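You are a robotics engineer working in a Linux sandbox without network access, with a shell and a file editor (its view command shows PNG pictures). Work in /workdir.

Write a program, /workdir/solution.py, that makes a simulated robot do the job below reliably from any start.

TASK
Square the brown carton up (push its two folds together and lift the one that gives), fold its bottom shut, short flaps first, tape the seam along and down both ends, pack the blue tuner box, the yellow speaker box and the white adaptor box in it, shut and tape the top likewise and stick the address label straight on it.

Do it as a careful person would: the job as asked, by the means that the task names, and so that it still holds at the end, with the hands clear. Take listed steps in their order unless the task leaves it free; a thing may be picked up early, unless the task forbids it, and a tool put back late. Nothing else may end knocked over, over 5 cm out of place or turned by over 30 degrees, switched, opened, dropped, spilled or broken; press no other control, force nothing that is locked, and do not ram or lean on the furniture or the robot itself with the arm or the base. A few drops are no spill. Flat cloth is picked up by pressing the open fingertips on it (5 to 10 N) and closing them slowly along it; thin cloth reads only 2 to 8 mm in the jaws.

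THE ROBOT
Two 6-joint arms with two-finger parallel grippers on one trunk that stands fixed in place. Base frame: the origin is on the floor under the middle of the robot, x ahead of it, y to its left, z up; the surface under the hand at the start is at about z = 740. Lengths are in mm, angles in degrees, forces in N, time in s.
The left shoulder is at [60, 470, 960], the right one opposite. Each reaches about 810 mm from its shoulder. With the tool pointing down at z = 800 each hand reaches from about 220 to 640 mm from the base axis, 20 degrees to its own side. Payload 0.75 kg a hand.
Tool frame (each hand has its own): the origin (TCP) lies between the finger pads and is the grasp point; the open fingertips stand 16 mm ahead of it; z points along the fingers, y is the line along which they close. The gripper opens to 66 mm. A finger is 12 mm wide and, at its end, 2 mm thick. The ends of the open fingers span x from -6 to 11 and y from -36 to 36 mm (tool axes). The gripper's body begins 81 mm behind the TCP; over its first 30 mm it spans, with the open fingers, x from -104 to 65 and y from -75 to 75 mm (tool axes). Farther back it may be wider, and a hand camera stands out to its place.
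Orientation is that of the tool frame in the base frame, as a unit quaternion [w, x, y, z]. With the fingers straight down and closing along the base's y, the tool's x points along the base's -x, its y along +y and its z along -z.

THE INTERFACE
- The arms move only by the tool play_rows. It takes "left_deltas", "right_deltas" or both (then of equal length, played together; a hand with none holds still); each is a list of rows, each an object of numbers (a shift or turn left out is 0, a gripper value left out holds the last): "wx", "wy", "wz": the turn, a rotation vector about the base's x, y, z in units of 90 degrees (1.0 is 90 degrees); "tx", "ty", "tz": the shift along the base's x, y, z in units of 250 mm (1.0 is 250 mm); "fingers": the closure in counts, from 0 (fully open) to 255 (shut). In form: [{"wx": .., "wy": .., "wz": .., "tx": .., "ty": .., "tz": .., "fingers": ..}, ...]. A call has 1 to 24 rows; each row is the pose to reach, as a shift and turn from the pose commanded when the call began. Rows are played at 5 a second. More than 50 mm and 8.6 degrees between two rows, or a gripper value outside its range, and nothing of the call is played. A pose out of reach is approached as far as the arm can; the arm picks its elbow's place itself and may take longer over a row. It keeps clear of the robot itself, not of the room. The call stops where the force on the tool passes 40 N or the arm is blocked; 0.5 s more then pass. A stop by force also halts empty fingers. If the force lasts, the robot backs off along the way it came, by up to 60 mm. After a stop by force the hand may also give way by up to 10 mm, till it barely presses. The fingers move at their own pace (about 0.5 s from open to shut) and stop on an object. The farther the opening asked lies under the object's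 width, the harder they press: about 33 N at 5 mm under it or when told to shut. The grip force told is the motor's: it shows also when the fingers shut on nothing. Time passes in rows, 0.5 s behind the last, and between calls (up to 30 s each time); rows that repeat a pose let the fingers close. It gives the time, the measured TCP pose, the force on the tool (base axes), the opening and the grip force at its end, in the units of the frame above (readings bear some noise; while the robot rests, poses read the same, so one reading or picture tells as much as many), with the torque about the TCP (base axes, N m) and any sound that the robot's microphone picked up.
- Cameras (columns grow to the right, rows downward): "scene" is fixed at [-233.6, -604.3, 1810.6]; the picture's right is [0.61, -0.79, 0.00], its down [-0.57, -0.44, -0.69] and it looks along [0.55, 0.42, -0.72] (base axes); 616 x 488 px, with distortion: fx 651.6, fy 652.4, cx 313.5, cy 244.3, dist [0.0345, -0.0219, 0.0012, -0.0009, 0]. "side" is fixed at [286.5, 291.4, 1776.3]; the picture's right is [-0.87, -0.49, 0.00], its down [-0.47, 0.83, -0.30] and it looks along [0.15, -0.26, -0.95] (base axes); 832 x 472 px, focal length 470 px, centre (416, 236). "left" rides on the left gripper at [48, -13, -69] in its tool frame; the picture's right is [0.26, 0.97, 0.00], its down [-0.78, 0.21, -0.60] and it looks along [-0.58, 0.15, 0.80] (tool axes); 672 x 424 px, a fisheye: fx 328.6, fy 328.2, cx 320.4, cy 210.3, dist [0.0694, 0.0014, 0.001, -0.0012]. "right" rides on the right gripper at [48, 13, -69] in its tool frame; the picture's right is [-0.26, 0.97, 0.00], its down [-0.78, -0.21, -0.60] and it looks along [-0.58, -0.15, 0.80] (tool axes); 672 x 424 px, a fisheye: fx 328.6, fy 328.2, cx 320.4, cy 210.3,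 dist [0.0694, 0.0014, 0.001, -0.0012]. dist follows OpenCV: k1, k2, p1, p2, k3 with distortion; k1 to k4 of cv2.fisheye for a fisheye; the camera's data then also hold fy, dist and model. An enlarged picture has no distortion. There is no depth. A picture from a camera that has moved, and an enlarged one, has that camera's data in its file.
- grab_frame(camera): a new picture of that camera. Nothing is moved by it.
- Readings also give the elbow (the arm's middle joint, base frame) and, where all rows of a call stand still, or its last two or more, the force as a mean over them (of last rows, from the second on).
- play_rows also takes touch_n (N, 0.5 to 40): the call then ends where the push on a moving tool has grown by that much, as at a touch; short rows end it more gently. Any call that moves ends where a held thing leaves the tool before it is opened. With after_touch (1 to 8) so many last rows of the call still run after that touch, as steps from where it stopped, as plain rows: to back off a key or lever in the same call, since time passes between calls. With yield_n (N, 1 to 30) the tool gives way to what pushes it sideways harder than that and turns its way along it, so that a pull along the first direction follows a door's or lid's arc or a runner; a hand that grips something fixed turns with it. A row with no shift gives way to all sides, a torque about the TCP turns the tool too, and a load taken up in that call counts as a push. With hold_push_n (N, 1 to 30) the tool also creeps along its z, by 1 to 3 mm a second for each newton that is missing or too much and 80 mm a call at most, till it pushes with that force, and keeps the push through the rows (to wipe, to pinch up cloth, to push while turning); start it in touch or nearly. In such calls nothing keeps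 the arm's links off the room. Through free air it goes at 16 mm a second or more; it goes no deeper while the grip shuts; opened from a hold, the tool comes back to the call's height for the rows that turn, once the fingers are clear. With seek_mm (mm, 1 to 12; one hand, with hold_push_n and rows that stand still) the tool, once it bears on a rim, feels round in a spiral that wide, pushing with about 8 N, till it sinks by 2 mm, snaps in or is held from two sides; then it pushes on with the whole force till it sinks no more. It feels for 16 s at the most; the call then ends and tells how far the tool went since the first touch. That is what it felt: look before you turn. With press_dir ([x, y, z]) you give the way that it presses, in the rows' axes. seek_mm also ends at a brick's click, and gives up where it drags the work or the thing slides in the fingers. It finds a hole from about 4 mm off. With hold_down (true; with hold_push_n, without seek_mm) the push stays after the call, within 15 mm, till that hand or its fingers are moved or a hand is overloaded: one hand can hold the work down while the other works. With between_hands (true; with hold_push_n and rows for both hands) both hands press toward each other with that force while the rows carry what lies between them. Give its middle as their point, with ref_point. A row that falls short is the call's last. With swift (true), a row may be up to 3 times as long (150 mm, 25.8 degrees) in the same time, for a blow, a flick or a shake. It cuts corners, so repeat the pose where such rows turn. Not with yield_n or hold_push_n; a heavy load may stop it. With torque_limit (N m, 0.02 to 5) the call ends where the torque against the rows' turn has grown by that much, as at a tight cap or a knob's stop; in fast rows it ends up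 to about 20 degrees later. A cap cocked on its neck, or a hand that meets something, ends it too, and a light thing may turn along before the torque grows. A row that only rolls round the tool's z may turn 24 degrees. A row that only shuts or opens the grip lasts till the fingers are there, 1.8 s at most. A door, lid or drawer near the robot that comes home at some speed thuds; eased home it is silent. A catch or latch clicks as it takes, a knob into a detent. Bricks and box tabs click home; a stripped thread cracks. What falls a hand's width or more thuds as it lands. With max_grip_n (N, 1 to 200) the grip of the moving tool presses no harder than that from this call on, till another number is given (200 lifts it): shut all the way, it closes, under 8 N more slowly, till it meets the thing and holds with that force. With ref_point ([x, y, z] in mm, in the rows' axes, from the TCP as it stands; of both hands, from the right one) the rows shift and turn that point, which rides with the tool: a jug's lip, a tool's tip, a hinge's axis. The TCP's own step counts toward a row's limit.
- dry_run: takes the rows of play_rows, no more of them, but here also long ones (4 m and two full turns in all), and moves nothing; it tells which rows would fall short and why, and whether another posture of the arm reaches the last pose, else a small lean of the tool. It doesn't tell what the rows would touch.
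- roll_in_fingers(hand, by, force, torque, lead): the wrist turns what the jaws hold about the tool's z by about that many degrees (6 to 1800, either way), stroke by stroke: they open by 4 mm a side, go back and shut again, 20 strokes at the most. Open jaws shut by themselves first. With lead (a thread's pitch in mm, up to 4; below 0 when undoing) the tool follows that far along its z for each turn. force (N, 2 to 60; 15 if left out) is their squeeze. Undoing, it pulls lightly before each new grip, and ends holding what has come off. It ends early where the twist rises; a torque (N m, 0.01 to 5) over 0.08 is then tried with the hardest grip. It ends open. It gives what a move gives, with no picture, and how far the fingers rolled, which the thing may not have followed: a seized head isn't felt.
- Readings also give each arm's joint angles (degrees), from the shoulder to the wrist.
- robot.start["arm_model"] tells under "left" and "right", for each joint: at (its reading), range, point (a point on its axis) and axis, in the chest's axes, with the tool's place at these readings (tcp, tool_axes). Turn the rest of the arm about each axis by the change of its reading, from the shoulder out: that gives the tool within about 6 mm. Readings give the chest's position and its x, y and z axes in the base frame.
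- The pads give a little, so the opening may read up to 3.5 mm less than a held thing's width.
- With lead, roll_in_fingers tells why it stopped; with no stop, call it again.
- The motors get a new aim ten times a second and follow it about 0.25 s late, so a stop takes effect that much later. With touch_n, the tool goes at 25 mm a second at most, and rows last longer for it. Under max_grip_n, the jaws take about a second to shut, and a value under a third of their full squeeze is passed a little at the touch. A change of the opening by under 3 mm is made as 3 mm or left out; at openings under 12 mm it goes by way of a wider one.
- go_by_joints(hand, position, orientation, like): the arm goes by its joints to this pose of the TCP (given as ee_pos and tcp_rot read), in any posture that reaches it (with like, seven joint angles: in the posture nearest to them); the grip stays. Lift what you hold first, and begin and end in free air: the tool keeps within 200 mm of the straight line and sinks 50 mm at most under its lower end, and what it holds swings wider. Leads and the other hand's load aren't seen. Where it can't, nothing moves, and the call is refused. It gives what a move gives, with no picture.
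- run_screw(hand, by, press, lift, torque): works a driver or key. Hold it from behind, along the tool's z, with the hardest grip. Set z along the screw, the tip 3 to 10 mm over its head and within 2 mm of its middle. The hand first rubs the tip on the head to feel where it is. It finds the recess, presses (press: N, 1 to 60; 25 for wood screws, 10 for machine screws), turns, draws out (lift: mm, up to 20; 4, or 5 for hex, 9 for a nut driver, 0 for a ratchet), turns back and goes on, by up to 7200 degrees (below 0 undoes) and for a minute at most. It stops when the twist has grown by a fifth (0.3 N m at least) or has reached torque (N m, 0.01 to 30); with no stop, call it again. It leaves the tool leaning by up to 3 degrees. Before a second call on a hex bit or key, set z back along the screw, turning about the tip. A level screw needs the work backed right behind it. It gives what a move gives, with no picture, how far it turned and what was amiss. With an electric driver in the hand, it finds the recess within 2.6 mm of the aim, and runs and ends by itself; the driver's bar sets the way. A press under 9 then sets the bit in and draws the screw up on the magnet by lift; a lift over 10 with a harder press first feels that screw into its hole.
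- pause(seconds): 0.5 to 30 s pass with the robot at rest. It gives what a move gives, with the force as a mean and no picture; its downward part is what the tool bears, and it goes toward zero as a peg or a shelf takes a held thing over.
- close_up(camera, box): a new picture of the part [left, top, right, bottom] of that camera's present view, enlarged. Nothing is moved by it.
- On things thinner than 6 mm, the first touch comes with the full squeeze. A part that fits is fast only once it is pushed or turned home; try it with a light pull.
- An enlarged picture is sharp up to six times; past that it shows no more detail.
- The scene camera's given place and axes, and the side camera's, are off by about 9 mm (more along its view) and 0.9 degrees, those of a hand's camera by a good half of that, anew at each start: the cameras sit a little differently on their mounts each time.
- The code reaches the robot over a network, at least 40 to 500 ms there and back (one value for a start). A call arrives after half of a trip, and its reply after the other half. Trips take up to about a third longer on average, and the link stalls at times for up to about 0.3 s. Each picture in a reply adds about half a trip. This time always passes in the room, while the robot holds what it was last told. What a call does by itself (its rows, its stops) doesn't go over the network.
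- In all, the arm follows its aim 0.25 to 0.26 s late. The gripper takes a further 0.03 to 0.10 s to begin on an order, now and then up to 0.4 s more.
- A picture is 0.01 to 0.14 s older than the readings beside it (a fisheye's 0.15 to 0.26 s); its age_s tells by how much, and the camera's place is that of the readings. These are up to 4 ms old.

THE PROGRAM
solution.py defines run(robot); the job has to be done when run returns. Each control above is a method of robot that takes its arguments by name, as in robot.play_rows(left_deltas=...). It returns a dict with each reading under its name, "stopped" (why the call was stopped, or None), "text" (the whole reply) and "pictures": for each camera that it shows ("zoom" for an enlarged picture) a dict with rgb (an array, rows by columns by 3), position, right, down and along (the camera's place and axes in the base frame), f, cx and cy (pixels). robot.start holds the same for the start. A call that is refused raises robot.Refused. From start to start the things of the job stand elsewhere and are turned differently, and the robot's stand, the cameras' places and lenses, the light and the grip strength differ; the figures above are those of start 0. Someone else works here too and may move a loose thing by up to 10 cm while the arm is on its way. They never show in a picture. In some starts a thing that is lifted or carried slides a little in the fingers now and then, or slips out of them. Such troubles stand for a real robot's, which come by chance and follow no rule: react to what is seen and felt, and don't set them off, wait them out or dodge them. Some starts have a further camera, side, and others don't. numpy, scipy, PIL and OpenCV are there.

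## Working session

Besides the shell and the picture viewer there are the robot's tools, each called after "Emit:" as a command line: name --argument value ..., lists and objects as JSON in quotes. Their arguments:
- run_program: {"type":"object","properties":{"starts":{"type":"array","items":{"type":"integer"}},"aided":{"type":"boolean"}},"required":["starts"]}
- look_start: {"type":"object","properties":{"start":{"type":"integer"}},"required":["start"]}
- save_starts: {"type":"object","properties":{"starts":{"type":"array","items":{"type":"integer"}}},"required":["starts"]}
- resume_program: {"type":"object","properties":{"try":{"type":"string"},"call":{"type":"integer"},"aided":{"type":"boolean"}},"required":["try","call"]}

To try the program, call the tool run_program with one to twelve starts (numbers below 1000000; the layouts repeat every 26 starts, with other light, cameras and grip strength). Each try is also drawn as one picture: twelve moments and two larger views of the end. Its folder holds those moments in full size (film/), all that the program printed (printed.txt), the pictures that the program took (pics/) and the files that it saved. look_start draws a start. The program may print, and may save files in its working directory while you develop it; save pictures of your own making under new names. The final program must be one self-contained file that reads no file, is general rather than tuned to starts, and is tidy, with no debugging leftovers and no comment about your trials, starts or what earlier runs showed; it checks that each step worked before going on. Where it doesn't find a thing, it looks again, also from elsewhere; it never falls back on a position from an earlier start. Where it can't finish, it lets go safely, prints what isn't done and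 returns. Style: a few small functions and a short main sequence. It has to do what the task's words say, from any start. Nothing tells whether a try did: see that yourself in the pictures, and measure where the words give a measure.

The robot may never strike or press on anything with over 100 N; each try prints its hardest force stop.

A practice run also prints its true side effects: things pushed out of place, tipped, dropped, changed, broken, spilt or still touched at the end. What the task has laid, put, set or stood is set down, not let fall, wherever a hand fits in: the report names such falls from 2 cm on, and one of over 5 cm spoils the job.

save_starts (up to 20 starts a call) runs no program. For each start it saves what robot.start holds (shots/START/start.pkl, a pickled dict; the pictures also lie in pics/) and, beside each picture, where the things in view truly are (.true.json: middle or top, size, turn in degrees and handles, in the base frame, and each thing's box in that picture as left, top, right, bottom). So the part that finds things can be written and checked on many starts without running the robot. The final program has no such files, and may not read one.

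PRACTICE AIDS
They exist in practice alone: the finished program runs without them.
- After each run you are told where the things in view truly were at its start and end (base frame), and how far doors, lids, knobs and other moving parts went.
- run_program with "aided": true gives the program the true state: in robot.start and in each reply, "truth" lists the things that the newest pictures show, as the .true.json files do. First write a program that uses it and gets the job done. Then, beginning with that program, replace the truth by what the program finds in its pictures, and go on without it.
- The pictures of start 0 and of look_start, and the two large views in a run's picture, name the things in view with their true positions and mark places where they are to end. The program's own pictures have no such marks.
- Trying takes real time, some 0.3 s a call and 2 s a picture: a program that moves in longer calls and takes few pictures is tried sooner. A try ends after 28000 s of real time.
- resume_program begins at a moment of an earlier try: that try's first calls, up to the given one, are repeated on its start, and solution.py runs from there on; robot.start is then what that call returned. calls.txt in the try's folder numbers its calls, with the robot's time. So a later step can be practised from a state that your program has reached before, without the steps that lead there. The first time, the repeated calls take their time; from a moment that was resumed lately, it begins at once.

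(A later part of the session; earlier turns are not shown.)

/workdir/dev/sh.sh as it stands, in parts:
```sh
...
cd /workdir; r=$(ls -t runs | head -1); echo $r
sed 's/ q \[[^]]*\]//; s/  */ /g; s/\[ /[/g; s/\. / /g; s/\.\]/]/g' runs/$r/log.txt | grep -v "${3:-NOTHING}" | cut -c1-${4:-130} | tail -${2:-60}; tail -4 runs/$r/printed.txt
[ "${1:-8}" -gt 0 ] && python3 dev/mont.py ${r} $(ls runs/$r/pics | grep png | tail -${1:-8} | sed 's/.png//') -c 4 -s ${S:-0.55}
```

Emit:
run_program --starts '[36,45,43,26,28,31]' --aided true

```text
start 36: the program ran to its end; ended at 606 s after 282 calls; force stops 7, the hardest at 42 N; side effects: spares gun is still touched; picture: runs/071_start36/film.png
truly, at the start (base frame, mm): brown carton middle [480.0, 158.0, 743.0], turned -90.0 degrees; blue tuner box middle [576.0, 453.0, 768.0], turned -94.0 degrees; brown carton inside top [436.0, 158.0, 829.0], turned -90.0 degrees; yellow speaker box middle [482.0, 466.0, 766.0], turned -97.0 degrees; white adaptor box middle [383.0, 479.0, 772.0], turned -100.0 degrees; address label middle [538.0, -206.0, 823.0], turned -96.0 degrees; brown carton back bottom flap middle [386.0, -12.0, 753.0], turned to 0.0 degrees (shut 90.0, open 0.0); brown carton right bottom flap middle [390.0, -47.0, 747.0], turned to 0.2 degrees (shut 90.0, open 0.0); brown carton back wall middle [480.0, -12.0, 753.0], turned to 178.0 degrees (shut 90.0, open 0.0); brown carton right wall middle [480.0, -47.0, 747.0], turned to 2.0 degrees (shut 90.0, open 0.0); order board middle [472.0, 467.0, 744.0], turned -97.0 degrees; brown carton front bottom flap middle [386.0, 158.0, 743.0], turned to -0.0 degrees (shut 90.0, open 0.0); brown carton left bottom flap middle [390.0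, 193.0, 749.0], turned to 0.1 degrees (shut 90.0, open 0.0); brown carton back top flap middle [574.0, -12.0, 753.0], turned to 0.0 degrees (shut 90.0, open 0.0); brown carton left wall middle [480.0, 193.0, 749.0], turned to 2.0 degrees (shut 90.0, open 0.0); label feeder middle [564.0, -209.0, 785.0], turned -96.0 degrees
truly, at the end (base frame, mm): brown carton middle [364.0, -37.0, 876.0], turned -33.0 degrees; blue tuner box middle [576.0, 453.0, 768.0], turned -94.0 degrees; brown carton inside top [411.0, 36.0, 921.0], turned -33.0 degrees; yellow speaker box middle [482.0, 466.0, 766.0], turned -97.0 degrees; white adaptor box middle [383.0, 479.0, 772.0], turned -100.0 degrees; address label middle [538.0, -206.0, 823.0], turned -96.0 degrees; red tape gun middle [462.0, 154.0, 1109.0], turned -9.0 degrees; brown carton back bottom flap middle [440.0, 70.0, 927.0], turned to 90.4 degrees (shut 90.0, open 0.0); brown carton left bottom flap middle [346.0, 76.0, 920.0], turned to 94.9 degrees (shut 90.0, open 0.0); brown carton back wall middle [463.0, 106.0, 876.0], turned to 92.2 degrees (shut 90.0, open 0.0); brown carton front bottom flap middle [387.0, -1.0, 927.0], turned to 90.3 degrees (shut 90.0, open 0.0); brown carton right bottom flap middle [481.0, -7.0, 920.0], turned to 94.5 degrees (shut 90.0, open 0.0); brown carton left wall middle [311.0, 100.0, 876.0], turned to 87.8 degrees (shut 90.0, open 0.0); brown carton right wall middle [516.0, -31.0, 876.0], turned to 87.8 degrees (shut 90.0, open 0.0); brown carton back top flap middle [462.0, 105.0, 783.0], turned to 1.6 degrees (shut 90.0, open 0.0); brown carton left top flap middle [310.0, 101.0, 787.0], turned to -1.1 degrees (shut 90.0, open 0.0)
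truly, parts that move: brown carton back bottom flap turns from 90 (shut) to 0 (open) degrees: 0 at the start, -10.4 to 90.4 on the way, 90.4 at the end; brown carton right bottom flap turns from 90 (shut) to 0 (open) degrees: 0.2 at the start, 0.2 to 165.7 on the way, 94.5 at the end; brown carton back wall turns from 90 (shut) to 0 (open) degrees: 178 at the start, 45 to 178 on the way, 92.2 at the end; brown carton right wall turns from 90 (shut) to 0 (open) degrees: 2 at the start, 2 to 135 on the way, 87.8 at the end; brown carton front bottom flap turns from 90 (shut) to 0 (open) degrees: -0 at the start, -3.9 to 90.4 on the way, 90.3 at the end; brown carton left bottom flap turns from 90 (shut) to 0 (open) degrees: 0.1 at the start, -1.6 to 165.3 on the way, 94.9 at the end; brown carton back top flap turns from 90 (shut) to 0 (open) degrees: 0 at the start, -0.7 to 2.3 on the way, 1.6 at the end; brown carton left wall turns from 90 (shut) to 0 (open) degrees: 2 at the start, 2 to 135 on the way, 87.8 at the end
lay_gun again: stopped in row 4 (right hand): the force on the tool passed its limit at 40 N (the readings are from after the stop); the commanded pose is now the measured one
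lay_gun again: stopped in row 4 (right hand): the force on the tool passed its limit at 40 N (the readings are from after the stop); the commanded pose is now the measured one
run_tape again: stopped in row 4 (right hand): the force on the tool passed its limit at 40 N (the readings are from after the stop); the commanded pose is now the measured one
run_tape again: left hand out of reach, approached as far as the arm can: row 12 (row 12: the arm would meet the other arm; short by 14.0 mm and 2.0 degrees)
tape again: stopped in row 10 (right hand): the arm was blocked; the commanded pose is now the measured one
run_tape again: stopped in row 9 (left hand): the force on the tool passed its limit at 42 N (the readings are from after the stop) (hand on the other arm); the commanded pose is now the measured one
run_tape again: stopped in row 4 (left hand): the force on the tool passed its limit at 41 N (the readings are from after the stop) (hand on the other arm); the commanded pose is now the measured one
tape again: stopped in row 3 (right hand): the force on the tool passed its limit at 40 N (the readings are from after the stop); the commanded pose is now the measured one
run_tape again: left hand out of reach, approached as far as the arm can: row 17 (row 17: the arm would meet the other arm; short by 7.0 mm and 1.0 degrees)
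run_tape again: left hand out of reach, approached as far as the arm can: row 7 (row 7: the arm would meet the other arm; short by 31.0 mm and 4.0 degrees)
failed in tape Trouble('stopped in row 4 (right hand): the force on the tool passed its limit at 40 N (the readings

start 45: the program ran to its end; ended at 1545 s after 716 calls; force stops 0; side effects: none; picture: runs/071_start45/film.png
truly, at the start (base frame, mm): blue tuner box middle [560.0, 467.0, 768.0], turned -79.0 degrees; brown carton inside top [441.0, 182.0, 829.0], turned -107.0 degrees; yellow speaker box middle [466.0, 455.0, 766.0], turned -82.0 degrees; white adaptor box middle [367.0, 442.0, 772.0], turned -85.0 degrees; address label middle [559.0, -209.0, 823.0], turned -91.0 degrees; brown carton back bottom flap middle [344.0, 34.0, 752.0], turned to 0.0 degrees (shut 90.0, open 0.0); brown carton right bottom flap middle [338.0, -1.0, 745.0], turned to 0.0 degrees (shut 90.0, open 0.0); brown carton back wall middle [434.0, 6.0, 752.0], turned to 178.0 degrees (shut 90.0, open 0.0); brown carton right wall middle [423.0, -27.0, 746.0], turned to 2.0 degrees (shut 90.0, open 0.0); brown carton back top flap middle [523.0, -22.0, 753.0], turned to -0.4 degrees (shut 90.0, open 0.0); brown carton right top flap middle [509.0, -54.0, 747.0], turned to 0.7 degrees (shut 90.0, open 0.0); brown carton front bottom flap middle [395.0, 196.0, 742.0], turned to 0.3 degrees (shut 90.0, open 0.0); brown carton left bottom flap middle [409.0, 229.0, 749.0], turned to 0.1 degrees (shut 90.0, open 0.0); brown carton left wall middle [495.0, 202.0, 749.0], turned to 2.0 degrees (shut 90.0, open 0.0); brown carton front top flap middle [574.0, 140.0, 743.0], turned to -0.0 degrees (shut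 90.0, open 0.0); brown carton left top flap middle [581.0, 175.0, 749.0], turned to 0.1 degrees (shut 90.0, open 0.0)
truly, at the end (base frame, mm): brown carton middle [448.0, 99.0, 792.0], turned -32.0 degrees; blue tuner box middle [359.0, 52.0, 767.0], turned 54.0 degrees; brown carton inside top [401.0, 26.0, 748.0], turned -32.0 degrees; yellow speaker box middle [352.0, 58.0, 805.0], turned 54.0 degrees; white adaptor box middle [412.0, 19.0, 769.0], turned 58.0 degrees; address label middle [372.0, -10.0, 845.0], turned 58.0 degrees; brown carton left top flap middle [338.0, 68.0, 839.0], turned to 90.0 degrees (shut 90.0, open 0.0); brown carton front top flap middle [424.0, 63.0, 843.0], turned to 90.2 degrees (shut 90.0, open 0.0); brown carton back top flap middle [383.0, -14.0, 843.0], turned to 90.2 degrees (shut 90.0, open 0.0); brown carton left wall middle [301.0, 89.0, 792.0], turned to 87.8 degrees (shut 90.0, open 0.0); brown carton back wall middle [360.0, -51.0, 792.0], turned to 92.2 degrees (shut 90.0, open 0.0); brown carton right top flap middle [470.0, -19.0, 838.0], turned to 91.6 degrees (shut 90.0, open 0.0); brown carton left bottom flap middle [338.0, 68.0, 745.0], turned to 89.7 degrees (shut 90.0, open 0.0); brown carton right wall middle [507.0, -41.0, 792.0], turned to 87.8 degrees (shut 90.0, open 0.0); brown carton front bottom flap middle [424.0, 63.0, 742.0], turned to 90.0 degrees (shut 90.0, open 0.0)
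truly, parts that move: brown carton back bottom flap turns from 90 (shut) to 0 (open) degrees: 0 at the start, -9.9 to 90.4 on the way, 90 at the end; brown carton right bottom flap turns from 90 (shut) to 0 (open) degrees: 0 at the start, 0 to 167.1 on the way, 89.7 at the end; brown carton back wall turns from 90 (shut) to 0 (open) degrees: 178 at the start, 45 to 178 on the way, 92.2 at the end; brown carton right wall turns from 90 (shut) to 0 (open) degrees: 2 at the start, 2 to 135 on the way, 87.8 at the end; brown carton back top flap turns from 90 (shut) to 0 (open) degrees: -0.4 at the start, -2.2 to 90.3 on the way, 90.2 at the end; brown carton right top flap turns from 90 (shut) to 0 (open) degrees: 0.7 at the start, 0.7 to 160 on the way, 91.6 at the end; brown carton front bottom flap turns from 90 (shut) to 0 (open) degrees: 0.3 at the start, -2.6 to 90.3 on the way, 90 at the end; brown carton left bottom flap turns from 90 (shut) to 0 (open) degrees: 0.1 at the start, -0.3 to 163 on the way, 89.7 at the end
run_tape again: the tape does not stick to the seam

start 43: the program ran to its end; ended at 2495 s after 1089 calls; force stops 0; side effects: none; picture: runs/071_start43/film.png
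truly, at the start (base frame, mm): brown carton middle [467.0, -25.0, 742.0], turned -90.0 degrees; blue tuner box middle [433.0, 378.0, 768.0], turned 4.0 degrees; brown carton inside top [422.0, -25.0, 829.0], turned -90.0 degrees; yellow speaker box middle [434.0, 283.0, 766.0], turned 1.0 degrees; white adaptor box middle [434.0, 183.0, 772.0], turned -3.0 degrees; address label middle [537.0, -415.0, 823.0], turned -90.0 degrees; order board middle [434.0, 273.0, 744.0], turned 0.0 degrees; brown carton back bottom flap middle [373.0, -195.0, 752.0], turned to 0.1 degrees (shut 90.0, open 0.0); brown carton front bottom flap middle [373.0, -25.0, 742.0], turned to -0.0 degrees (shut 90.0, open 0.0); brown carton left bottom flap middle [377.0, 10.0, 749.0], turned to 0.1 degrees (shut 90.0, open 0.0); brown carton right bottom flap middle [377.0, -230.0, 745.0], turned to -0.1 degrees (shut 90.0, open 0.0); brown carton back wall middle [467.0, -195.0, 752.0], turned to 178.0 degrees (shut 90.0, open 0.0); brown carton left wall middle [467.0, 10.0, 749.0], turned to 2.0 degrees (shut 90.0, open 0.0); brown carton right wall middle [467.0, -230.0, 745.0], turned to 2.0 degrees (shut 90.0, open 0.0); brown carton back top flap middle [561.0, -195.0, 752.0], turned to 0.1 degrees (shut 90.0, open 0.0); brown carton front top flap middle [561.0, -25.0, 742.0], turned to -0.0 degrees (shut 90.0, open 0.0)
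truly, at the end (base frame, mm): brown carton middle [456.0, 33.0, 792.0], turned -27.0 degrees; blue tuner box middle [374.0, -20.0, 767.0], turned 64.0 degrees; brown carton inside top [416.0, -44.0, 748.0], turned -27.0 degrees; yellow speaker box middle [361.0, -16.0, 805.0], turned 62.0 degrees; white adaptor box middle [425.0, -49.0, 769.0], turned 63.0 degrees; address label middle [393.0, -86.0, 845.0], turned 64.0 degrees; brown carton left top flap middle [350.0, -8.0, 839.0], turned to 89.9 degrees (shut 90.0, open 0.0); brown carton front top flap middle [436.0, -5.0, 843.0], turned to 90.2 degrees (shut 90.0, open 0.0); brown carton back top flap middle [402.0, -85.0, 843.0], turned to 90.2 degrees (shut 90.0, open 0.0); brown carton left wall middle [311.0, 11.0, 792.0], turned to 87.7 degrees (shut 90.0, open 0.0); brown carton back wall middle [382.0, -124.0, 792.0], turned to 92.3 degrees (shut 90.0, open 0.0); brown carton right top flap middle [488.0, -83.0, 839.0], turned to 90.0 degrees (shut 90.0, open 0.0); brown carton left bottom flap middle [350.0, -8.0, 745.0], turned to 89.7 degrees (shut 90.0, open 0.0)
truly, parts that move: brown carton back bottom flap turns from 90 (shut) to 0 (open) degrees: 0.1 at the start, -8.8 to 90.4 on the way, 90 at the end; brown carton front bottom flap turns from 90 (shut) to 0 (open) degrees: -0 at the start, -2.7 to 90.4 on the way, 90 at the end; brown carton left bottom flap turns from 90 (shut) to 0 (open) degrees: 0.1 at the start, -14 to 165.2 on the way, 89.7 at the end; brown carton right bottom flap turns from 90 (shut) to 0 (open) degrees: -0.1 at the start, -0.1 to 165.5 on the way, 89.7 at the end; brown carton back wall turns from 90 (shut) to 0 (open) degrees: 178 at the start, 45 to 178 on the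 way, 92.3 at the end; brown carton left wall turns from 90 (shut) to 0 (open) degrees: 2 at the start, 2 to 135 on the way, 87.7 at the end; brown carton right wall turns from 90 (shut) to 0 (open) degrees: 2 at the start, 2 to 135 on the way, 87.7 at the end; brown carton back top flap turns from 90 (shut) to 0 (open) degrees: 0.1 at the start, -1.2 to 90.3 on the way, 90.2 at the end
run_tape again: the tape does not stick to the seam
run_tape again: the tape does not stick to the seam
tape again: the tape does not stick to the seam
run_tape again: the tape does not stick to the seam
run_tape again: the tape does not stick to the seam
tape again: the tape does not stick to the seam
run_tape again: the tape does not stick to the seam

start 26: the program ran to its end; ended at 1245 s after 590 calls; force stops 0; side effects: none; picture: runs/071_start26/film.png
truly, at the start (base frame, mm): brown carton middle [432.0, -25.0, 742.0], turned -88.0 degrees; blue tuner box middle [438.0, 407.0, 768.0], turned 5.0 degrees; brown carton inside top [387.0, -26.0, 829.0], turned -88.0 degrees; yellow speaker box middle [440.0, 312.0, 766.0], turned 1.0 degrees; white adaptor box middle [442.0, 212.0, 772.0], turned -2.0 degrees; address label middle [521.0, -403.0, 823.0], turned -89.0 degrees; order board middle [440.0, 302.0, 744.0], turned 1.0 degrees; brown carton back bottom flap middle [343.0, -197.0, 752.0], turned to 0.1 degrees (shut 90.0, open 0.0); brown carton front bottom flap middle [338.0, -28.0, 742.0], turned to -0.0 degrees (shut 90.0, open 0.0); brown carton back wall middle [437.0, -194.0, 752.0], turned to 178.0 degrees (shut 90.0, open 0.0); brown carton left bottom flap middle [341.0, 8.0, 749.0], turned to 0.1 degrees (shut 90.0, open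 0.0); brown carton left wall middle [431.0, 11.0, 749.0], turned to 2.0 degrees (shut 90.0, open 0.0); brown carton back top flap middle [531.0, -191.0, 752.0], turned to 0.1 degrees (shut 90.0, open 0.0); brown carton front top flap middle [526.0, -22.0, 742.0], turned to -0.0 degrees (shut 90.0, open 0.0); brown carton left top flap middle [521.0, 13.0, 749.0], turned to 0.1 degrees (shut 90.0, open 0.0); yellow cloth middle [670.0, 484.0, 760.0], its own corners [[577.0, 553.0, 741.0], [612.0, 452.0, 741.0], [733.0, 389.0, 741.0], [663.0, 570.0, 758.0]], 22% lying open
truly, at the end (base frame, mm): brown carton middle [452.0, 47.0, 792.0], turned -31.0 degrees; blue tuner box middle [362.0, 1.0, 767.0], turned 56.0 degrees; brown carton inside top [407.0, -27.0, 748.0], turned -31.0 degrees; yellow speaker box middle [353.0, 6.0, 805.0], turned 54.0 degrees; white adaptor box middle [417.0, -32.0, 767.0], turned 60.0 degrees; address label middle [380.0, -62.0, 845.0], turned 59.0 degrees; brown carton left top flap middle [342.0, 14.0, 839.0], turned to 89.9 degrees (shut 90.0, open 0.0); brown carton front top flap middle [429.0, 10.0, 843.0], turned to 90.2 degrees (shut 90.0, open 0.0); brown carton back top flap middle [387.0, -66.0, 843.0], turned to 90.2 degrees (shut 90.0, open 0.0); brown carton left wall middle [304.0, 35.0, 792.0], turned to 88.5 degrees (shut 90.0, open 0.0); brown carton back wall middle [365.0, -103.0, 792.0], turned to 91.5 degrees (shut 90.0, open 0.0); brown carton right top flap middle [475.0, -70.0, 839.0], turned to 89.9 degrees (shut 90.0, open 0.0); brown carton left bottom flap middle [342.0, 14.0, 745.0], turned to 89.7 degrees (shut 90.0, open 0.0)
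truly, parts that move: brown carton back bottom flap turns from 90 (shut) to 0 (open) degrees: 0.1 at the start, -9.1 to 90.4 on the way, 90 at the end; brown carton front bottom flap turns from 90 (shut) to 0 (open) degrees: -0 at the start, -2.4 to 90.5 on the way, 90 at the end; brown carton back wall turns from 90 (shut) to 0 (open) degrees: 178 at the start, 45 to 178 on the way, 91.5 at the end; brown carton left bottom flap turns from 90 (shut) to 0 (open) degrees: 0.1 at the start, 0.1 to 166.5 on the way, 89.7 at the end; brown carton left wall turns from 90 (shut) to 0 (open) degrees: 2 at the start, 2 to 135 on the way, 88.5 at the end; brown carton back top flap turns from 90 (shut) to 0 (open) degrees: 0.1 at the start, -2.4 to 90.3 on the way, 90.2 at the end; brown carton front top flap turns from 90 (shut) to 0 (open) degrees: -0 at the start, -2 to 90.3 on the way, 90.2 at the end; brown carton left top flap turns from 90 (shut) to 0 (open) degrees: 0.1 at the start, -1.7 to 100.3 on the way, 89.9 at the end

start 28: the program ran to its end; ended at 1363 s after 613 calls; force stops 14, the hardest at 40 N; side effects: spares gun is still touched; picture: runs/071_start28/film.png
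truly, at the start (base frame, mm): brown carton middle [410.0, 59.0, 743.0], turned -84.0 degrees; blue tuner box middle [584.0, 369.0, 768.0], turned -91.0 degrees; brown carton inside top [366.0, 56.0, 830.0], turned -84.0 degrees; yellow speaker box middle [490.0, 377.0, 766.0], turned -94.0 degrees; white adaptor box middle [390.0, 385.0, 772.0], turned -98.0 degrees; address label middle [589.0, -297.0, 823.0], turned -106.0 degrees; brown carton back bottom flap middle [333.0, -119.0, 756.0], turned to 0.0 degrees (shut 90.0, open 0.0); order board middle [480.0, 377.0, 744.0], turned -95.0 degrees; brown carton back wall middle [427.0, -110.0, 755.0], turned to 178.0 degrees (shut 90.0, open 0.0); brown carton front bottom flap middle [317.0, 50.0, 744.0], turned to -0.0 degrees (shut 90.0, open 0.0); brown carton left bottom flap middle [317.0, 86.0, 750.0], turned to 0.0 degrees (shut 90.0, open 0.0); brown carton left wall middle [407.0, 94.0, 750.0], turned to 2.0 degrees (shut 90.0, open 0.0); brown carton back top flap middle [520.0, -101.0, 755.0], turned to 0.0 degrees (shut 90.0, open 0.0); brown carton front top flap middle [504.0, 68.0, 743.0], turned to 0.2 degrees (shut 90.0, open 0.0); brown carton left top flap middle [496.0, 103.0, 749.0], turned to 0.1 degrees (shut 90.0, open 0.0); packing board middle [507.0, -331.0, 744.0], turned -106.0 degrees
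truly, at the end (base frame, mm): brown carton middle [412.0, 124.0, 792.0], turned -3.0 degrees; blue tuner box middle [346.0, 54.0, 767.0], turned -92.0 degrees; brown carton inside top [408.0, 37.0, 748.0], turned -3.0 degrees; yellow speaker box middle [315.0, 60.0, 805.0], turned -90.0 degrees; white adaptor box middle [412.0, 41.0, 767.0], turned -84.0 degrees; address label middle [590.0, -298.0, 823.0], turned -106.0 degrees; red tape gun middle [768.0, -154.0, 1016.0], turned 160.0 degrees; brown carton front top flap middle [412.0, 125.0, 886.0], turned to -1.5 degrees (shut 90.0, open 0.0); brown carton left top flap middle [328.0, 42.0, 859.0], turned to 63.3 degrees (shut 90.0, open 0.0); leaflet middle [824.0, 90.0, 873.0], turned -96.0 degrees; brown carton back top flap middle [410.0, -49.0, 886.0], turned to 1.3 degrees (shut 90.0, open 0.0); label feeder middle [615.0, -305.0, 785.0], turned -106.0 degrees; brown carton right top flap middle [490.0, 32.0, 838.0], turned to 91.6 degrees (shut 90.0, open 0.0); brown carton left wall middle [290.0, 43.0, 792.0], turned to 87.8 degrees (shut 90.0, open 0.0); brown carton right wall middle [533.0, 31.0, 792.0], turned to 87.8 degrees (shut 90.0, open 0.0); brown carton front bottom flap middle [410.0, 81.0, 742.0], turned to 90.0 degrees (shut 90.0, open 0.0)
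truly, parts that move: brown carton back bottom flap turns from 90 (shut) to 0 (open) degrees: 0 at the start, -9.3 to 90.5 on the way, 90 at the end; brown carton back wall turns from 90 (shut) to 0 (open) degrees: 178 at the start, 45 to 178 on the way, 92.2 at the end; brown carton front bottom flap turns from 90 (shut) to 0 (open) degrees: -0 at the start, -2.6 to 90.5 on the way, 90 at the end; brown carton left bottom flap turns from 90 (shut) to 0 (open) degrees: 0 at the start, 0 to 165.9 on the way, 89.7 at the end; brown carton left wall turns from 90 (shut) to 0 (open) degrees: 2 at the start, 2 to 135 on the way, 87.8 at the end; brown carton back top flap turns from 90 (shut) to 0 (open) degrees: 0 at the start, -1.2 to 5.7 on the way, 1.3 at the end; brown carton front top flap turns from 90 (shut) to 0 (open) degrees: 0.2 at the start, -2.9 to 1.7 on the way, -1.5 at the end; brown carton left top flap turns from 90 (shut) to 0 (open) degrees: 0.1 at the start, -1.3 to 105.8 on the way, 63.3 at the end
pop again: stopped in row 5 (left hand): the force on the tool passed its limit at 40 N (the readings are from after the stop); the commanded pose is now the measured one
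fold_bottom_short_flaps again: the fingers are stuck
lay_gun again: stopped in row 3 (right hand): the force on the tool passed its limit at 40 N (the readings are from after the stop); the commanded pose is now the measured one
lay_gun again: stopped in row 3 (right hand): the force on the tool passed its limit at 40 N (the readings are from after the stop); the commanded pose is now the measured one
run_tape again: stopped in row 4 (right hand): the force on the tool passed its limit at 40 N (the readings are from after the stop); the commanded pose is now the measured one
run_tape again: stopped in row 3 (right hand): the force on the tool passed its limit at 40 N (the readings are from after the stop); the commanded pose is now the measured one
tape again: stopped in row 3 (right hand): the force on the tool passed its limit at 40 N (the readings are from after the stop); the commanded pose is now the measured one
run_tape again: stopped in row 3 (right hand): the force on the tool passed its limit at 40 N (the readings are from after the stop); the commanded pose is now the measured one
run_tape again: stopped in row 3 (right hand): the force on the tool passed its limit at 40 N (the readings are from after the stop); the commanded pose is now the measured one
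tape again: stopped in row 4 (right hand): the arm was blocked; the commanded pose is now the measured one
run_tape again: stopped in row 4 (right hand): the force on the tool passed its limit at 40 N (the readings are from after the stop); the commanded pose is now the measured one
run_tape again: stopped in row 4 (right hand): the force on the tool passed its limit at 40 N (the readings are from after the stop); the commanded pose is now the measured one
failed in tape Trouble('stopped in row 4 (right hand): the force on the tool passed its limit at 40 N (the readings

start 31: the program ran to its end; ended at 1303 s after 611 calls; force stops 0; side effects: none; picture: runs/071_start31/film.png
truly, at the start (base frame, mm): blue tuner box middle [480.0, 423.0, 768.0], turned 4.0 degrees; brown carton inside top [428.0, -32.0, 829.0], turned -101.0 degrees; yellow speaker box middle [482.0, 328.0, 766.0], turned 1.0 degrees; white adaptor box middle [483.0, 228.0, 772.0], turned -2.0 degrees; address label middle [597.0, -410.0, 823.0], turned -90.0 degrees; brown carton left bottom flap middle [390.0, 11.0, 749.0], turned to 0.1 degrees (shut 90.0, open 0.0); brown carton front bottom flap middle [380.0, -23.0, 742.0], turned to 0.1 degrees (shut 90.0, open 0.0); brown carton back bottom flap middle [346.0, -190.0, 753.0], turned to 0.0 degrees (shut 90.0, open 0.0); brown carton right bottom flap middle [343.0, -225.0, 746.0], turned to -0.0 degrees (shut 90.0, open 0.0); brown carton left wall middle [478.0, -7.0, 749.0], turned to 2.0 degrees (shut 90.0, open 0.0); order board middle [482.0, 318.0, 744.0], turned 1.0 degrees; brown carton back wall middle [438.0, -208.0, 753.0], turned to 178.0 degrees (shut 90.0, open 0.0); brown carton right wall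 middle [432.0, -243.0, 746.0], turned to 2.0 degrees (shut 90.0, open 0.0); brown carton left top flap middle [567.0, -24.0, 749.0], turned to 0.1 degrees (shut 90.0, open 0.0); brown carton front top flap middle [564.0, -60.0, 743.0], turned to -0.0 degrees (shut 90.0, open 0.0); brown carton back top flap middle [530.0, -226.0, 753.0], turned to -0.1 degrees (shut 90.0, open 0.0)
truly, at the end (base frame, mm): brown carton middle [448.0, 34.0, 792.0], turned -34.0 degrees; blue tuner box middle [355.0, -9.0, 767.0], turned 55.0 degrees; brown carton inside top [400.0, -38.0, 748.0], turned -34.0 degrees; yellow speaker box middle [345.0, -2.0, 805.0], turned 56.0 degrees; white adaptor box middle [410.0, -44.0, 767.0], turned 59.0 degrees; address label middle [373.0, -80.0, 845.0], turned 57.0 degrees; brown carton left top flap middle [338.0, 5.0, 839.0], turned to 89.9 degrees (shut 90.0, open 0.0); brown carton front top flap middle [424.0, -2.0, 843.0], turned to 90.2 degrees (shut 90.0, open 0.0); brown carton back top flap middle [381.0, -78.0, 843.0], turned to 90.2 degrees (shut 90.0, open 0.0); brown carton left wall middle [301.0, 27.0, 792.0], turned to 87.8 degrees (shut 90.0, open 0.0); brown carton back wall middle [357.0, -114.0, 792.0], turned to 92.2 degrees (shut 90.0, open 0.0); brown carton right top flap middle [467.0, -85.0, 838.0], turned to 92.2 degrees (shut 90.0, open 0.0); brown carton left bottom flap middle [338.0, 5.0, 745.0], turned to 89.7 degrees (shut 90.0, open 0.0); brown carton front bottom flap middle [424.0, -2.0, 742.0], turned to 90.0 degrees (shut 90.0, open 0.0)
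truly, parts that move: brown carton left bottom flap turns from 90 (shut) to 0 (open) degrees: 0.1 at the start, -0.3 to 163.5 on the way, 89.7 at the end; brown carton front bottom flap turns from 90 (shut) to 0 (open) degrees: 0.1 at the start, -2.5 to 90.3 on the way, 90 at the end; brown carton back bottom flap turns from 90 (shut) to 0 (open) degrees: 0 at the start, -9.2 to 90.4 on the way, 90 at the end; brown carton right bottom flap turns from 90 (shut) to 0 (open) degrees: -0 at the start, -0 to 164.6 on the way, 89.7 at the end; brown carton left wall turns from 90 (shut) to 0 (open) degrees: 2 at the start, 2 to 135 on the way, 87.8 at the end; brown carton back wall turns from 90 (shut) to 0 (open) degrees: 178 at the start, 45 to 178 on the way, 92.2 at the end; brown carton right wall turns from 90 (shut) to 0 (open) degrees: 2 at the start, 2 to 135 on the way, 87.8 at the end; brown carton left top flap turns from 90 (shut) to 0 (open) degrees: 0.1 at the start, -1.3 to 97.8 on the way, 89.9 at the end
```

```bash
cd /workdir
cat > t/gl.sh <<'E'
#!/bin/bash
# gl.sh RUN: gun looks
for d in /workdir/runs/$1*; do echo $(basename $d); grep -A1 -E "^GUN|^FELT|^RETRY" $d/log.txt | grep -E "^GUN|roller in|^FELT|^RETRY" | sed -e 's/GUN #//' -e 's/run_tape\///' -e 's/tcp in gun//' -e 's/ twist [-0-9.]*//' -e 's/roller \[[^]]*\] (est [^)]*)//' -e 's/  */ /g' -e 's/tape_first_end/1st/;s/level_gun/lev/' | awk '/roller in/{sub(/ roller in carton/,""); print $0; next} /^[0-9]/{printf "%s", $0; next} {print substr($0,1,60)}' | cut -c1-125; done
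E
bash t/gl.sh 071_start[234][1568] | head -80
```

```text
071_start26
188 lev [-49.7 -15. -2. ] droop 7.1  [ 56.5 -139.7 76.8] True 0.60 est droop 7.3 tcp [-49.3 -17. -1.4]
194 lev [-50.6 -15.1 -2.8] droop 6.8  [ 55.5 -137.3 76.5] True 0.57 est droop 6.6 tcp [-50.4 -17. -0.9]
200 lev [-49.5 -14.8 -1.8] droop 6.8  [ 55.5 -137.8 76.2] True 0.62 est droop 6.8 tcp [-49.3 -17. -1.4]
206 lev [-49.3 -14.5 -2.1] droop -1.7  [ 44.1 -139.7 73.6] True 0.57 est droop -2.2 tcp [-49.5 -17. 0.1]
210 1st [-47. -15.1 -1.7] droop -1.6  [ 0.4 -174.4 41.9] True 0.63 est droop -2.7 tcp [-48.3 -17. -3.2]
220 1st [-52.9 -14.9 -2.4] droop -1.0  [ 8.8 -142. 28.2] True 0.70 est droop -1.3 tcp [-50.6 -17. -3.5]
FELT [ 4.7 -0. -0.1]
481 lev [-51.4 -15.4 -1.3] droop 10.4  [ 64.7 -138.4 83.9] True 0.55 est droop 11.9 tcp [-50.8 -17. -2.2]
487 lev [-51.4 -15.5 -1.6] droop 10.4  [ 65.1 -137.9 83.7] True 0.58 est droop 11.7 tcp [-51. -17. -2.5]
493 lev [-51.2 -15.1 -1.2] droop 9.3  [ 63.2 -137.4 82.6] True 0.54 est droop 10.9 tcp [-50.4 -17. -3.3]
499 lev [-48.9 -15.4 -0.5] droop -4.6  [ 38.3 -139.1 70.1] True 0.61 est droop -6.3 tcp [-49.2 -17. 4.7]
503 1st [-47.3 -15.4 -0.5] droop -4.3  [ 1.6 -176.4 41.1] True 0.63 est droop -5.0 tcp [-48.7 -17. -2.2]
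513 1st [-54.7 -14.7 -1. ] droop -3.0  [ 8.2 -142.5 25.2] True 0.63 est droop -3.4 tcp [-51.6 -17. -2.3]
FELT [ 3.9 -0. -0.2]
071_start28
RETRY pop again: stopped in row 5 (left hand): the force on 
RETRY fold_bottom_short_flaps again: the fingers are stuck
232 lev [-52.4 -20.6 -6.5] droop 27.8  [ 107.8 -145.5 114.9] True 0.73 est droop 28.6 tcp [-55.1 -17. -4.4]
238 lev [-50.7 -20.5 -5.1] droop 1.2  [ 38.8 -143.2 66.1] True 0.55 est droop 1.1 tcp [-54.4 -17. 0.2]
244 lev [-50.7 -20.6 -5.1] droop 1.1  [ 38.7 -146.6 64.4] True 0.51 est droop 0.9 tcp [-53.8 -17. 0.9]
250 lev [-50. -21.1 -4.9] droop -6.3  [ 28.3 -144.5 65.8] True 0.59 est droop -7.6 tcp [-53.6 -17. 4.4]
254 1st [-51.5 -20.3 -5.4] droop -6.2  [ -5.6 -182.6 43.8] True 0.78 est droop -6.6 tcp [-53.7 -17. 0.5]
264 1st [-57.2 -20.4 -4.8] droop -5.2  [ 0.5 -143.6 29.8] True 0.73 est droop -5.6 tcp [-58.2 -17. 0.4]
FELT [-1.1 0. 0.1]
542 lev [-48.1 -19.8 -10.3] droop 20.5  [ 83.3 -144.7 96.5] True 0.45 est droop 21.5 tcp [-42.7 -17. 15.4]
548 lev [-46.6 -19.7 -9.8] droop 1.2  [ 29.4 -143.2 65.3] True 0.82 est droop -0.6 tcp [-51.6 -17. 0.7]
554 lev [-46.6 -20. -9.8] droop 1.0  [ 29.2 -143.2 66.2] True 0.83 est droop -0.7 tcp [-51.9 -17. 0.9]
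560 lev [-46.6 -19.8 -9.4] droop -11.2  [ 8.3 -143.9 62.2] True 0.76 est droop -11.4 tcp [-50. -17. -2.3]
RETRY lay_gun again: stopped in row 3 (right hand): the forc
RETRY lay_gun again: stopped in row 3 (right hand): the forc
RETRY run_tape again: stopped in row 4 (right hand): the for
RETRY run_tape again: stopped in row 3 (right hand): the for
RETRY tape again: stopped in row 3 (right hand): the force o
RETRY run_tape again: stopped in row 3 (right hand): the for
RETRY run_tape again: stopped in row 3 (right hand): the for
RETRY tape again: stopped in row 4 (right hand): the arm was
RETRY run_tape again: stopped in row 4 (right hand): the for
RETRY run_tape again: stopped in row 4 (right hand): the for
RETRY failed in tape Trouble('stopped in row 4 (right hand):
071_start31
190 lev [-41.7 -18.8 -11.3] droop 28.6  [ 95.4 -148.5 122.6] True 0.62 est droop 28.4 tcp [-48.6 -17. -2.9]
196 lev [-43.9 -18.7 -13.4] droop 2.5  [ 30.1 -145.3 72. ] True 0.49 est droop 2.3 tcp [-50.8 -17. 0. ]
202 lev [-43.3 -19.2 -13.5] droop 2.1  [ 28.2 -145.1 70.2] True 0.49 est droop 2.2 tcp [-50.6 -17. 0.4]
208 lev [-43.8 -18.9 -13.6] droop -6.8  [ 17.1 -145.7 67.6] True 0.58 est droop -8.0 tcp [-50.8 -17. 3. ]
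212 1st [-48.4 -20.5 -16.9] droop -7.0  [ -17.8 -182.3 40.3] True 0.63 est droop -7.1 tcp [-50.9 -17. -3.2]
222 1st [-54.8 -21.4 -15.3] droop -7.0  [ -11.5 -147.6 28.5] True 0.68 est droop -6.8 tcp [-54.9 -17. -2.4]
FELT [ 1.4 -0. -0.2]
489 lev [-38.1 -18.5 -17.3] droop 23.8  [ 78.7 -146.1 110. ] True 0.76 est droop 25.0 tcp [-47.3 -17. -9.7]
495 lev [-38.9 -19. -18.1] droop 7.9  [ 38. -145.2 80.6] True 0.51 est droop 7.5 tcp [-47.3 -17. -5.7]
501 lev [-39.5 -19.3 -18.4] droop 6.4  [ 34.1 -143.7 77.8] True 0.53 est droop 6.6 tcp [-47.1 -17. -5.3]
507 lev [-39.3 -19.2 -18.8] droop -6.5  [ 11.4 -147.6 68.3] True 0.64 est droop -8.5 tcp [-46.3 -17. -1.8]
511 1st [-50. -20.2 -21.9] droop -7.3  [ -15.4 -180.5 34.1] True 0.64 est droop -7.4 tcp [-52.6 -17. -8.3]
521 1st [-55.6 -19.8 -21.6] droop -5.1  [ -5.8 -147.6 29.6] True 0.75 est droop -4.9 tcp [-56.2 -17. -8.8]
FELT [ 0.6 -0. -0. ]
071_start36
186 lev [-48.1 -21.5 -6.3] droop 6.0  [ 48.8 -145.4 73.2] True 0.57 est droop 6.9 tcp [-50. -17. -5.2]
192 lev [-47.9 -21.7 -6.2] droop 6.1  [ 50.2 -147.4 74.1] True 0.57 est droop 6.9 tcp [-49.8 -17. -5.3]
198 lev [-48.7 -21.5 -6.3] droop 6.5  [ 51.7 -145.9 75. ] True 0.57 est droop 6.8 tcp [-50.5 -17. -5.6]
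204 lev [-45.8 -21.3 -5.8] droop -9.9  [ 14.9 -147.3 64. ] True 0.73 est droop -10.1 tcp [-48.8 -17. -2.2]
208 1st [-47.5 -22.1 -6.5] droop -10.3  [ -3.7 -184.8 40.5] True 0.70 est droop -10.3 tcp [-50.3 -17. -3.9]
218 1st [-52.6 -21.7 -6.1] droop -8.5  [ 3.4 -148.4 31.3] True 0.72 est droop -9.0 tcp [-52.7 -17. -4. ]
FELT [ 0.4 -0. -0.1]
RETRY lay_gun again: stopped in row 4 (right hand): the forc
RETRY lay_gun again: stopped in row 4 (right hand): the forc
RETRY run_tape again: stopped in row 4 (right hand): the for
RETRY run_tape again: left hand out of reach, approached as 
RETRY tape again: stopped in row 10 (right hand): the arm wa
RETRY run_tape again: stopped in row 9 (left hand): the forc
RETRY run_tape again: stopped in row 4 (left hand): the forc
RETRY tape again: stopped in row 3 (right hand): the force o
RETRY run_tape again: left hand out of reach, approached as 
RETRY run_tape again: left hand out of reach, approached as 
RETRY failed in tape Trouble('stopped in row 4 (right hand):
071_start45
185 lev [-47.2 -14.3 -3.1] droop 1.6  [ 38.1 -137.8 72.2] True 0.55 est droop 0.7 tcp [-49.6 -17. 1.9]
191 lev [-47. -14. -3.2] droop 1.5  [ 38.8 -138. 73.4] True 0.53 est droop 0.7 tcp [-49.7 -17. 2. ]
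197 lev [-46.2 -13.9 -3.1] droop 1.7  [ 38.8 -138. 72.5] True 0.56 est droop 1.2 tcp [-48.8 -17. 1.1]
203 lev [-45.7 -14.8 -2.9] droop 0.0  [ 45.9 -137.9 76.2] True 0.55 est droop 0.1 tcp [-47.9 -17. 0.6]
209 lev [-44.9 -14.5 -3.2] droop -18.8  [ 7.9 -136.3 62. ] True 0.63 est droop -19.7 tcp [-41.2 -17. -2. ]
```

```bash
cd /workdir && sed -n '/^FELT/,/lay_gun again/p' runs/071_start36/log.txt | cut -c1-150 | head -24; echo; sed -n '/^== 13/,/lay_gun again/p' runs/071_start28/log.txt | grep -v -E "^GUN|roller in" | tail -12 | cut -c1-150
```

```text
FELT [ 0.4 -0.  -0.1]
  #228 t498 tape_top/roll r tip[336 114 1139] e[-1 0 -3][0 0 0] gap21.8 q[69 20 93 21 -34 -23] P[-1 1 -9] rip 
  #229 t502 tape_last_end/roll r tip[286 148 1140] e[0 0 -1][0 0 0] gap21.8 q[75 22 88 32 -34 -44]  
  #230 t506 tape_last_end/roll r tip[227 187 1115] e[0 0 -1][0 1 0] gap21.8 q[82 28 83 38 -35 -70]  
  #231 t509 tape_last_end/roll r tip[191 212 1072] e[-1 0 0][1 1 0] gap21.8 q[86 34 81 39 -38 -84]  
  #232 t510 tape_end/roll r tip[185 215 1065] e[-1 -1 -1][0 1 0] gap21.8 q[87 35 80 40 -38 -88]  
  #233 t511 tape_end/roll r tip[192 211 1069] e[-1 1 3][1 2 0] gap22.1 q[86 34 81 39 -38 -88] P[3 -2 0] rip 
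  #234 t513 tape_end/roll r tip[193 210 1070] e[0 -1 3][1 2 0] gap25.3 q[86 34 81 39 -38 -98] P[5 -3 0]  
  #235 t515 tape_end/roll r tip[194 211 1036] e[1 0 -1][1 2 0] gap25.6 q[86 37 82 35 -41 -99] P[5 -3 0] rip 
  #236 t518 tape_last_end/roll r tip[247 177 1078] e[6 -1 4][0 -1 -1] gap25.6 q[80 30 88 31 -41 -73] P[5 -3 0] rip,snap 
  #237 t520 tape_last_end/roll r tip[217 192 1069] e[-3 0 0][0 0 0] gap24.4 q[83 32 86 34 -40 -68]  
  #238 t521 tape_last_end/roll r tip[198 206 1069] e[-1 0 0][0 1 0] gap24.4 q[86 34 82 38 -40 -74]  
  #239 t523 run_tape/tape_last_end r tip[196 207 1154] e[-3 1 0][0 0 0] gap24.4 q[86 29 74 52 -31 -90]  
  #240 t526 run_tape/tape_last_end r tip[196 205 1261] e[-1 1 -2][0 0 0] gap22.3 q[84 36 61 22 -47 -72]  
  #241 t527 tape/run_tape l tip[423 108 969] e[2 2 -1][0 0 0] gap0.0 q[26 21 93 61 64 -103]  
  #242 t533 run_tape/travel l tip[367 468 1080] e[-1 -2 1][0 0 0] gap65.8 q[1 -20 105 -1 80 1]  
  #243 t534 bend_over/travel r tip[243 202 1225] e[-224 305 -124][-9 -15 14] gap22.3 q[79 36 65 21 -46 -66]  STOP stopped in row 4 (right hand): the f
RETRY lay_gun again: stopped in row 4 (right hand): the force on the tool passed its limit at 40 N (the readings are from after the stop); the command

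  #549 t1258 level_gun/travel r tip[583 10 1090] e[0 2 -4][0 0 0] gap21.8 q[29 62 38 -58 -67 67]  
  #550 t1259 level_gun/grip r tip[583 10 1091] e[0 2 -4][0 0 0] gap21.8 q[29 62 38 -58 -67 67]  
  #551 t1261 level_gun/grip r tip[583 10 1091] e[0 2 -3][0 0 0] gap21.8 q[29 62 38 -58 -67 67]  
  #555 t1263 level_gun/travel r tip[584 8 1094] e[1 0 0][0 0 0] gap21.8 q[29 64 36 -52 -68 64]  
  #556 t1265 level_gun/grip r tip[584 8 1095] e[1 1 0][0 0 0] gap21.8 q[29 64 36 -52 -68 64]  
  #557 t1266 level_gun/grip r tip[583 8 1096] e[0 1 1][0 0 0] gap21.8 q[29 64 35 -52 -69 64]  
  #561 t1269 run_tape/withdraw r tip[583 8 1096] e[0 1 1][0 0 0] gap21.8 q[29 64 35 -52 -69 64]  
  #562 t1270 run_tape/withdraw r tip[583 8 1096] e[0 1 1][0 0 0] gap21.8 q[29 64 35 -52 -69 64]  
  #563 t1272 run_tape/withdraw r tip[591 13 1112] e[7 5 -33][-1 3 0] gap21.8 q[29 64 31 -55 -64 71]  
  #564 t1273 run_tape/withdraw r tip[590 12 1170] e[7 4 -25][-1 2 0] gap21.8 q[29 65 19 -59 -58 81]  
  #565 t1275 bend_over/travel r tip[613 5 1151] e[25 220 -235][-7 6 43] gap21.8 q[29 65 22 -58 -56 78]  STOP stopped in row 3 (right hand): the force 
RETRY lay_gun again: stopped in row 3 (right hand): the force on the tool passed its limit at 40 N (the readings are from after the stop); the command
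```

```bash
cd /workdir && bash t/gl.sh 071_start43 | grep -v " lev " | cut -c1-110; bash t/gl.sh 071_start45 | grep -v " lev "| cut -c1-110; grep -B17 -m1 "RETRY run_tape" runs/071_start43/log.txt >/dev/null; grep -E "tape_end|tape_top/roll|first_end/roll" runs/071_start43/log.txt | head -14 | sed -e 's/ q\[[^]]*\]//' | cut -c1-110
```

```text
071_start43
197 1st [-48.7 -19.2 0.7] droop -3.8  [ 0.3 -180.9 39.4] True 0.65 est droop -4.7 tcp [-48.9 -17. 1.2]
207 1st [-55.5 -18.2 0.4] droop -2.1  [ 7.5 -147.2 25.9] True 0.64 est droop -2.6 tcp [-35.8 -17. 0.7]
FELT [19.2 -0.3 -1.6]
477 1st [-48. -19.9 1.3] droop -12.1  [ 0.1 -180.5 40.3] True 0.66 est droop -12.6 tcp [-48.6 -17. 0.5]
487 1st [-55.2 -18.5 0.8] droop -8.7  [ 13.7 -143.6 27. ] True 0.66 est droop -10.1 tcp [-71.2 -17. 2.4]
RETRY run_tape again: the tape does not stick to the seam
543 1st [-48.8 -20. 0.7] droop -18.8  [ 3. -179.7 39.4] True 0.66 est droop -19.9 tcp [-49.2 -17. 1.3]
565 1st [-83.3 -19.7 2.3] droop -11.3  [ 32. -143. 0.4] True 0.62 est droop -11.6 tcp [-80.4 -17. 2.4]
RETRY run_tape again: the tape does not stick to the seam
622 1st [-48.8 -19.7 0.9] droop -6.3  [ 3.2 -180.2 40.1] True 0.67 est droop -7.2 tcp [-49.4 -17. 1.4]
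632 1st [-55.7 -18.6 0.3] droop -3.8  [ 9.2 -145.6 27.7] True 0.55 est droop -6.9 tcp [-71.8 -17. 7. ]
RETRY tape again: the tape does not stick to the seam
715 1st [-50.1 -19.1 0.2] droop -10.0  [ 4.1 -177.3 40.6] True 0.65 est droop -10.9 tcp [-51. -17. 0.8]
725 1st [-56.8 -19.3 -0.3] droop -7.3  [ 11.8 -145.1 30.1] True 0.69 est droop -7.9 tcp [-72.9 -17. -0.4]
RETRY run_tape again: the tape does not stick to the seam
787 1st [-49. -18.9 2. ] droop -7.3  [ 1.1 -181.1 36.1] True 0.60 est droop -8.3 tcp [-50. -17. 2.3]
797 1st [-56.4 -19.6 1. ] droop -4.4  [ 12.7 -148.4 26.6] True 0.62 est droop -5.4 tcp [-72.1 -17. 1.6]
RETRY run_tape again: the tape does not stick to the seam
853 1st [-49.8 -19.5 0.7] droop -16.3  [ 1.2 -178. 39.3] True 0.64 est droop -17.2 tcp [-50.6 -17. 1. ]
863 1st [-57.2 -18.7 0.9] droop -13.0  [ 13.4 -143.7 26.1] True 0.63 est droop -13.9 tcp [-72.9 -17. 1.3]
RETRY tape again: the tape does not stick to the seam
935 1st [-48.7 -19.2 -0.2] droop -1.2  [ 2.8 -179.9 36.9] True 0.66 est droop -2.0 tcp [-49.5 -17. -0.4]
945 1st [-55.9 -19.4 -1.9] droop 1.1  [ 9.3 -145. 26.7] True 0.58 est droop -2.1 tcp [-71.7 -17. 4.1]
RETRY run_tape again: the tape does not stick to the seam
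1001 1st [-48.3 -19.4 1. ] droop -14.8  [ -1.7 -179.3 37.3] True 0.64 est droop -15.1 tcp [-49.4 -17. 1.1]
1011 1st [-56.5 -19.3 1.3] droop -10.0  [ 17.3 -144.9 26.3] True 0.57 est droop -11.4 tcp [-53.7 -17. 1.2]
FELT [ 3.6 -0. -0.7]
071_start45
213 1st [-44.9 -14.8 -4. ] droop -19.0  [ -1.5 -172.1 34.6] True 0.65 est droop -19.5 tcp [-47.4 -17. -3.4]
235 1st [-68.8 -14.4 -1.5] droop -11.5  [ 31.7 -141.2 11.9] True 0.69 est droop -12.3 tcp [-68.3 -17. 0.9]
RETRY run_tape again: the tape does not stick to the seam
309 1st [-46. -14. -2.6] droop -20.1  [ 0.6 -174.7 42.1] True 0.65 est droop -20.7 tcp [-48.9 -17. -2. ]
331 1st [-69.6 -13.7 -0.3] droop -12.8  [ 31.8 -141.7 12.1] True 0.74 est droop -13.5 tcp [-69.1 -17. 1.5]
FELT [ 3.1 -0. -0.8]
629 1st [-45.1 -14.5 -4.8] droop -18.2  [ 0.6 -169.1 44.8] True 0.63 est droop -19.0 tcp [-48.6 -17. -3. ]
639 1st [-51.6 -13.9 -4.2] droop -12.1  [ 19.7 -142.4 25.9] True 0.69 est droop -14.0 tcp [-50. -17. 1.]
FELT [ 4.4 0. -1.1]
  #198 t502 tape_first_end/roll r tip[576 -166 1074] e[-1 -1 0][0 0 0] gap21.8  
  #199 t504 tape_end/roll r tip[570 -158 1074] e[-1 2 0][0 0 0] gap21.8  
  #200 t505 tape_end/roll r tip[565 -155 1075] e[0 0 1][-1 -1 0] gap21.8 P[-3 2 0]  
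  #201 t507 tape_end/roll r tip[562 -153 1075] e[-2 2 1][-1 0 0] gap25.2 P[-4 3 0] rip 
  #202 t510 tape_end/roll r tip[563 -153 1106] e[-1 2 -4][-1 -1 0] gap26.5 P[-5 4 0] rip 
  #203 t512 tape_first_end/roll r tip[560 -151 1111] e[-1 2 0][0 0 0] gap21.8 P[0 0 0]  
  #204 t514 tape_first_end/roll r tip[558 -151 1152] e[1 -1 -1][0 0 0] gap21.8  
  #208 t518 tape_top/roll r tip[533 -134 1140] e[1 -3 4][0 -1 0] gap21.8  
  #209 t520 tape_top/roll r tip[532 -135 1139] e[0 -3 18][2 -2 0] gap21.8 P[0 0 -9] rip 
  #210 t522 tape_top/roll r tip[497 -111 1139] e[-4 -2 18][2 -1 0] gap21.8 P[-1 1 -9] rip 
  #211 t524 tape_top/roll r tip[449 -76 1138] e[-3 -3 17][2 -1 0] gap21.8 P[-1 1 -9] rip 
  #216 t539 tape_top/roll r tip[369 -18 1138] e[-3 -4 17][2 -1 0] gap21.8 P[-1 1 -9] rip,rip,rip 
  #217 t541 tape_top/roll r tip[336 8 1141] e[-4 -1 -1][0 1 0] gap21.8 P[-1 1 -9] rip 
  #221 t554 tape_end/roll r tip[193 115 1066] e[0 -1 0][1 1 0] gap21.8  
```

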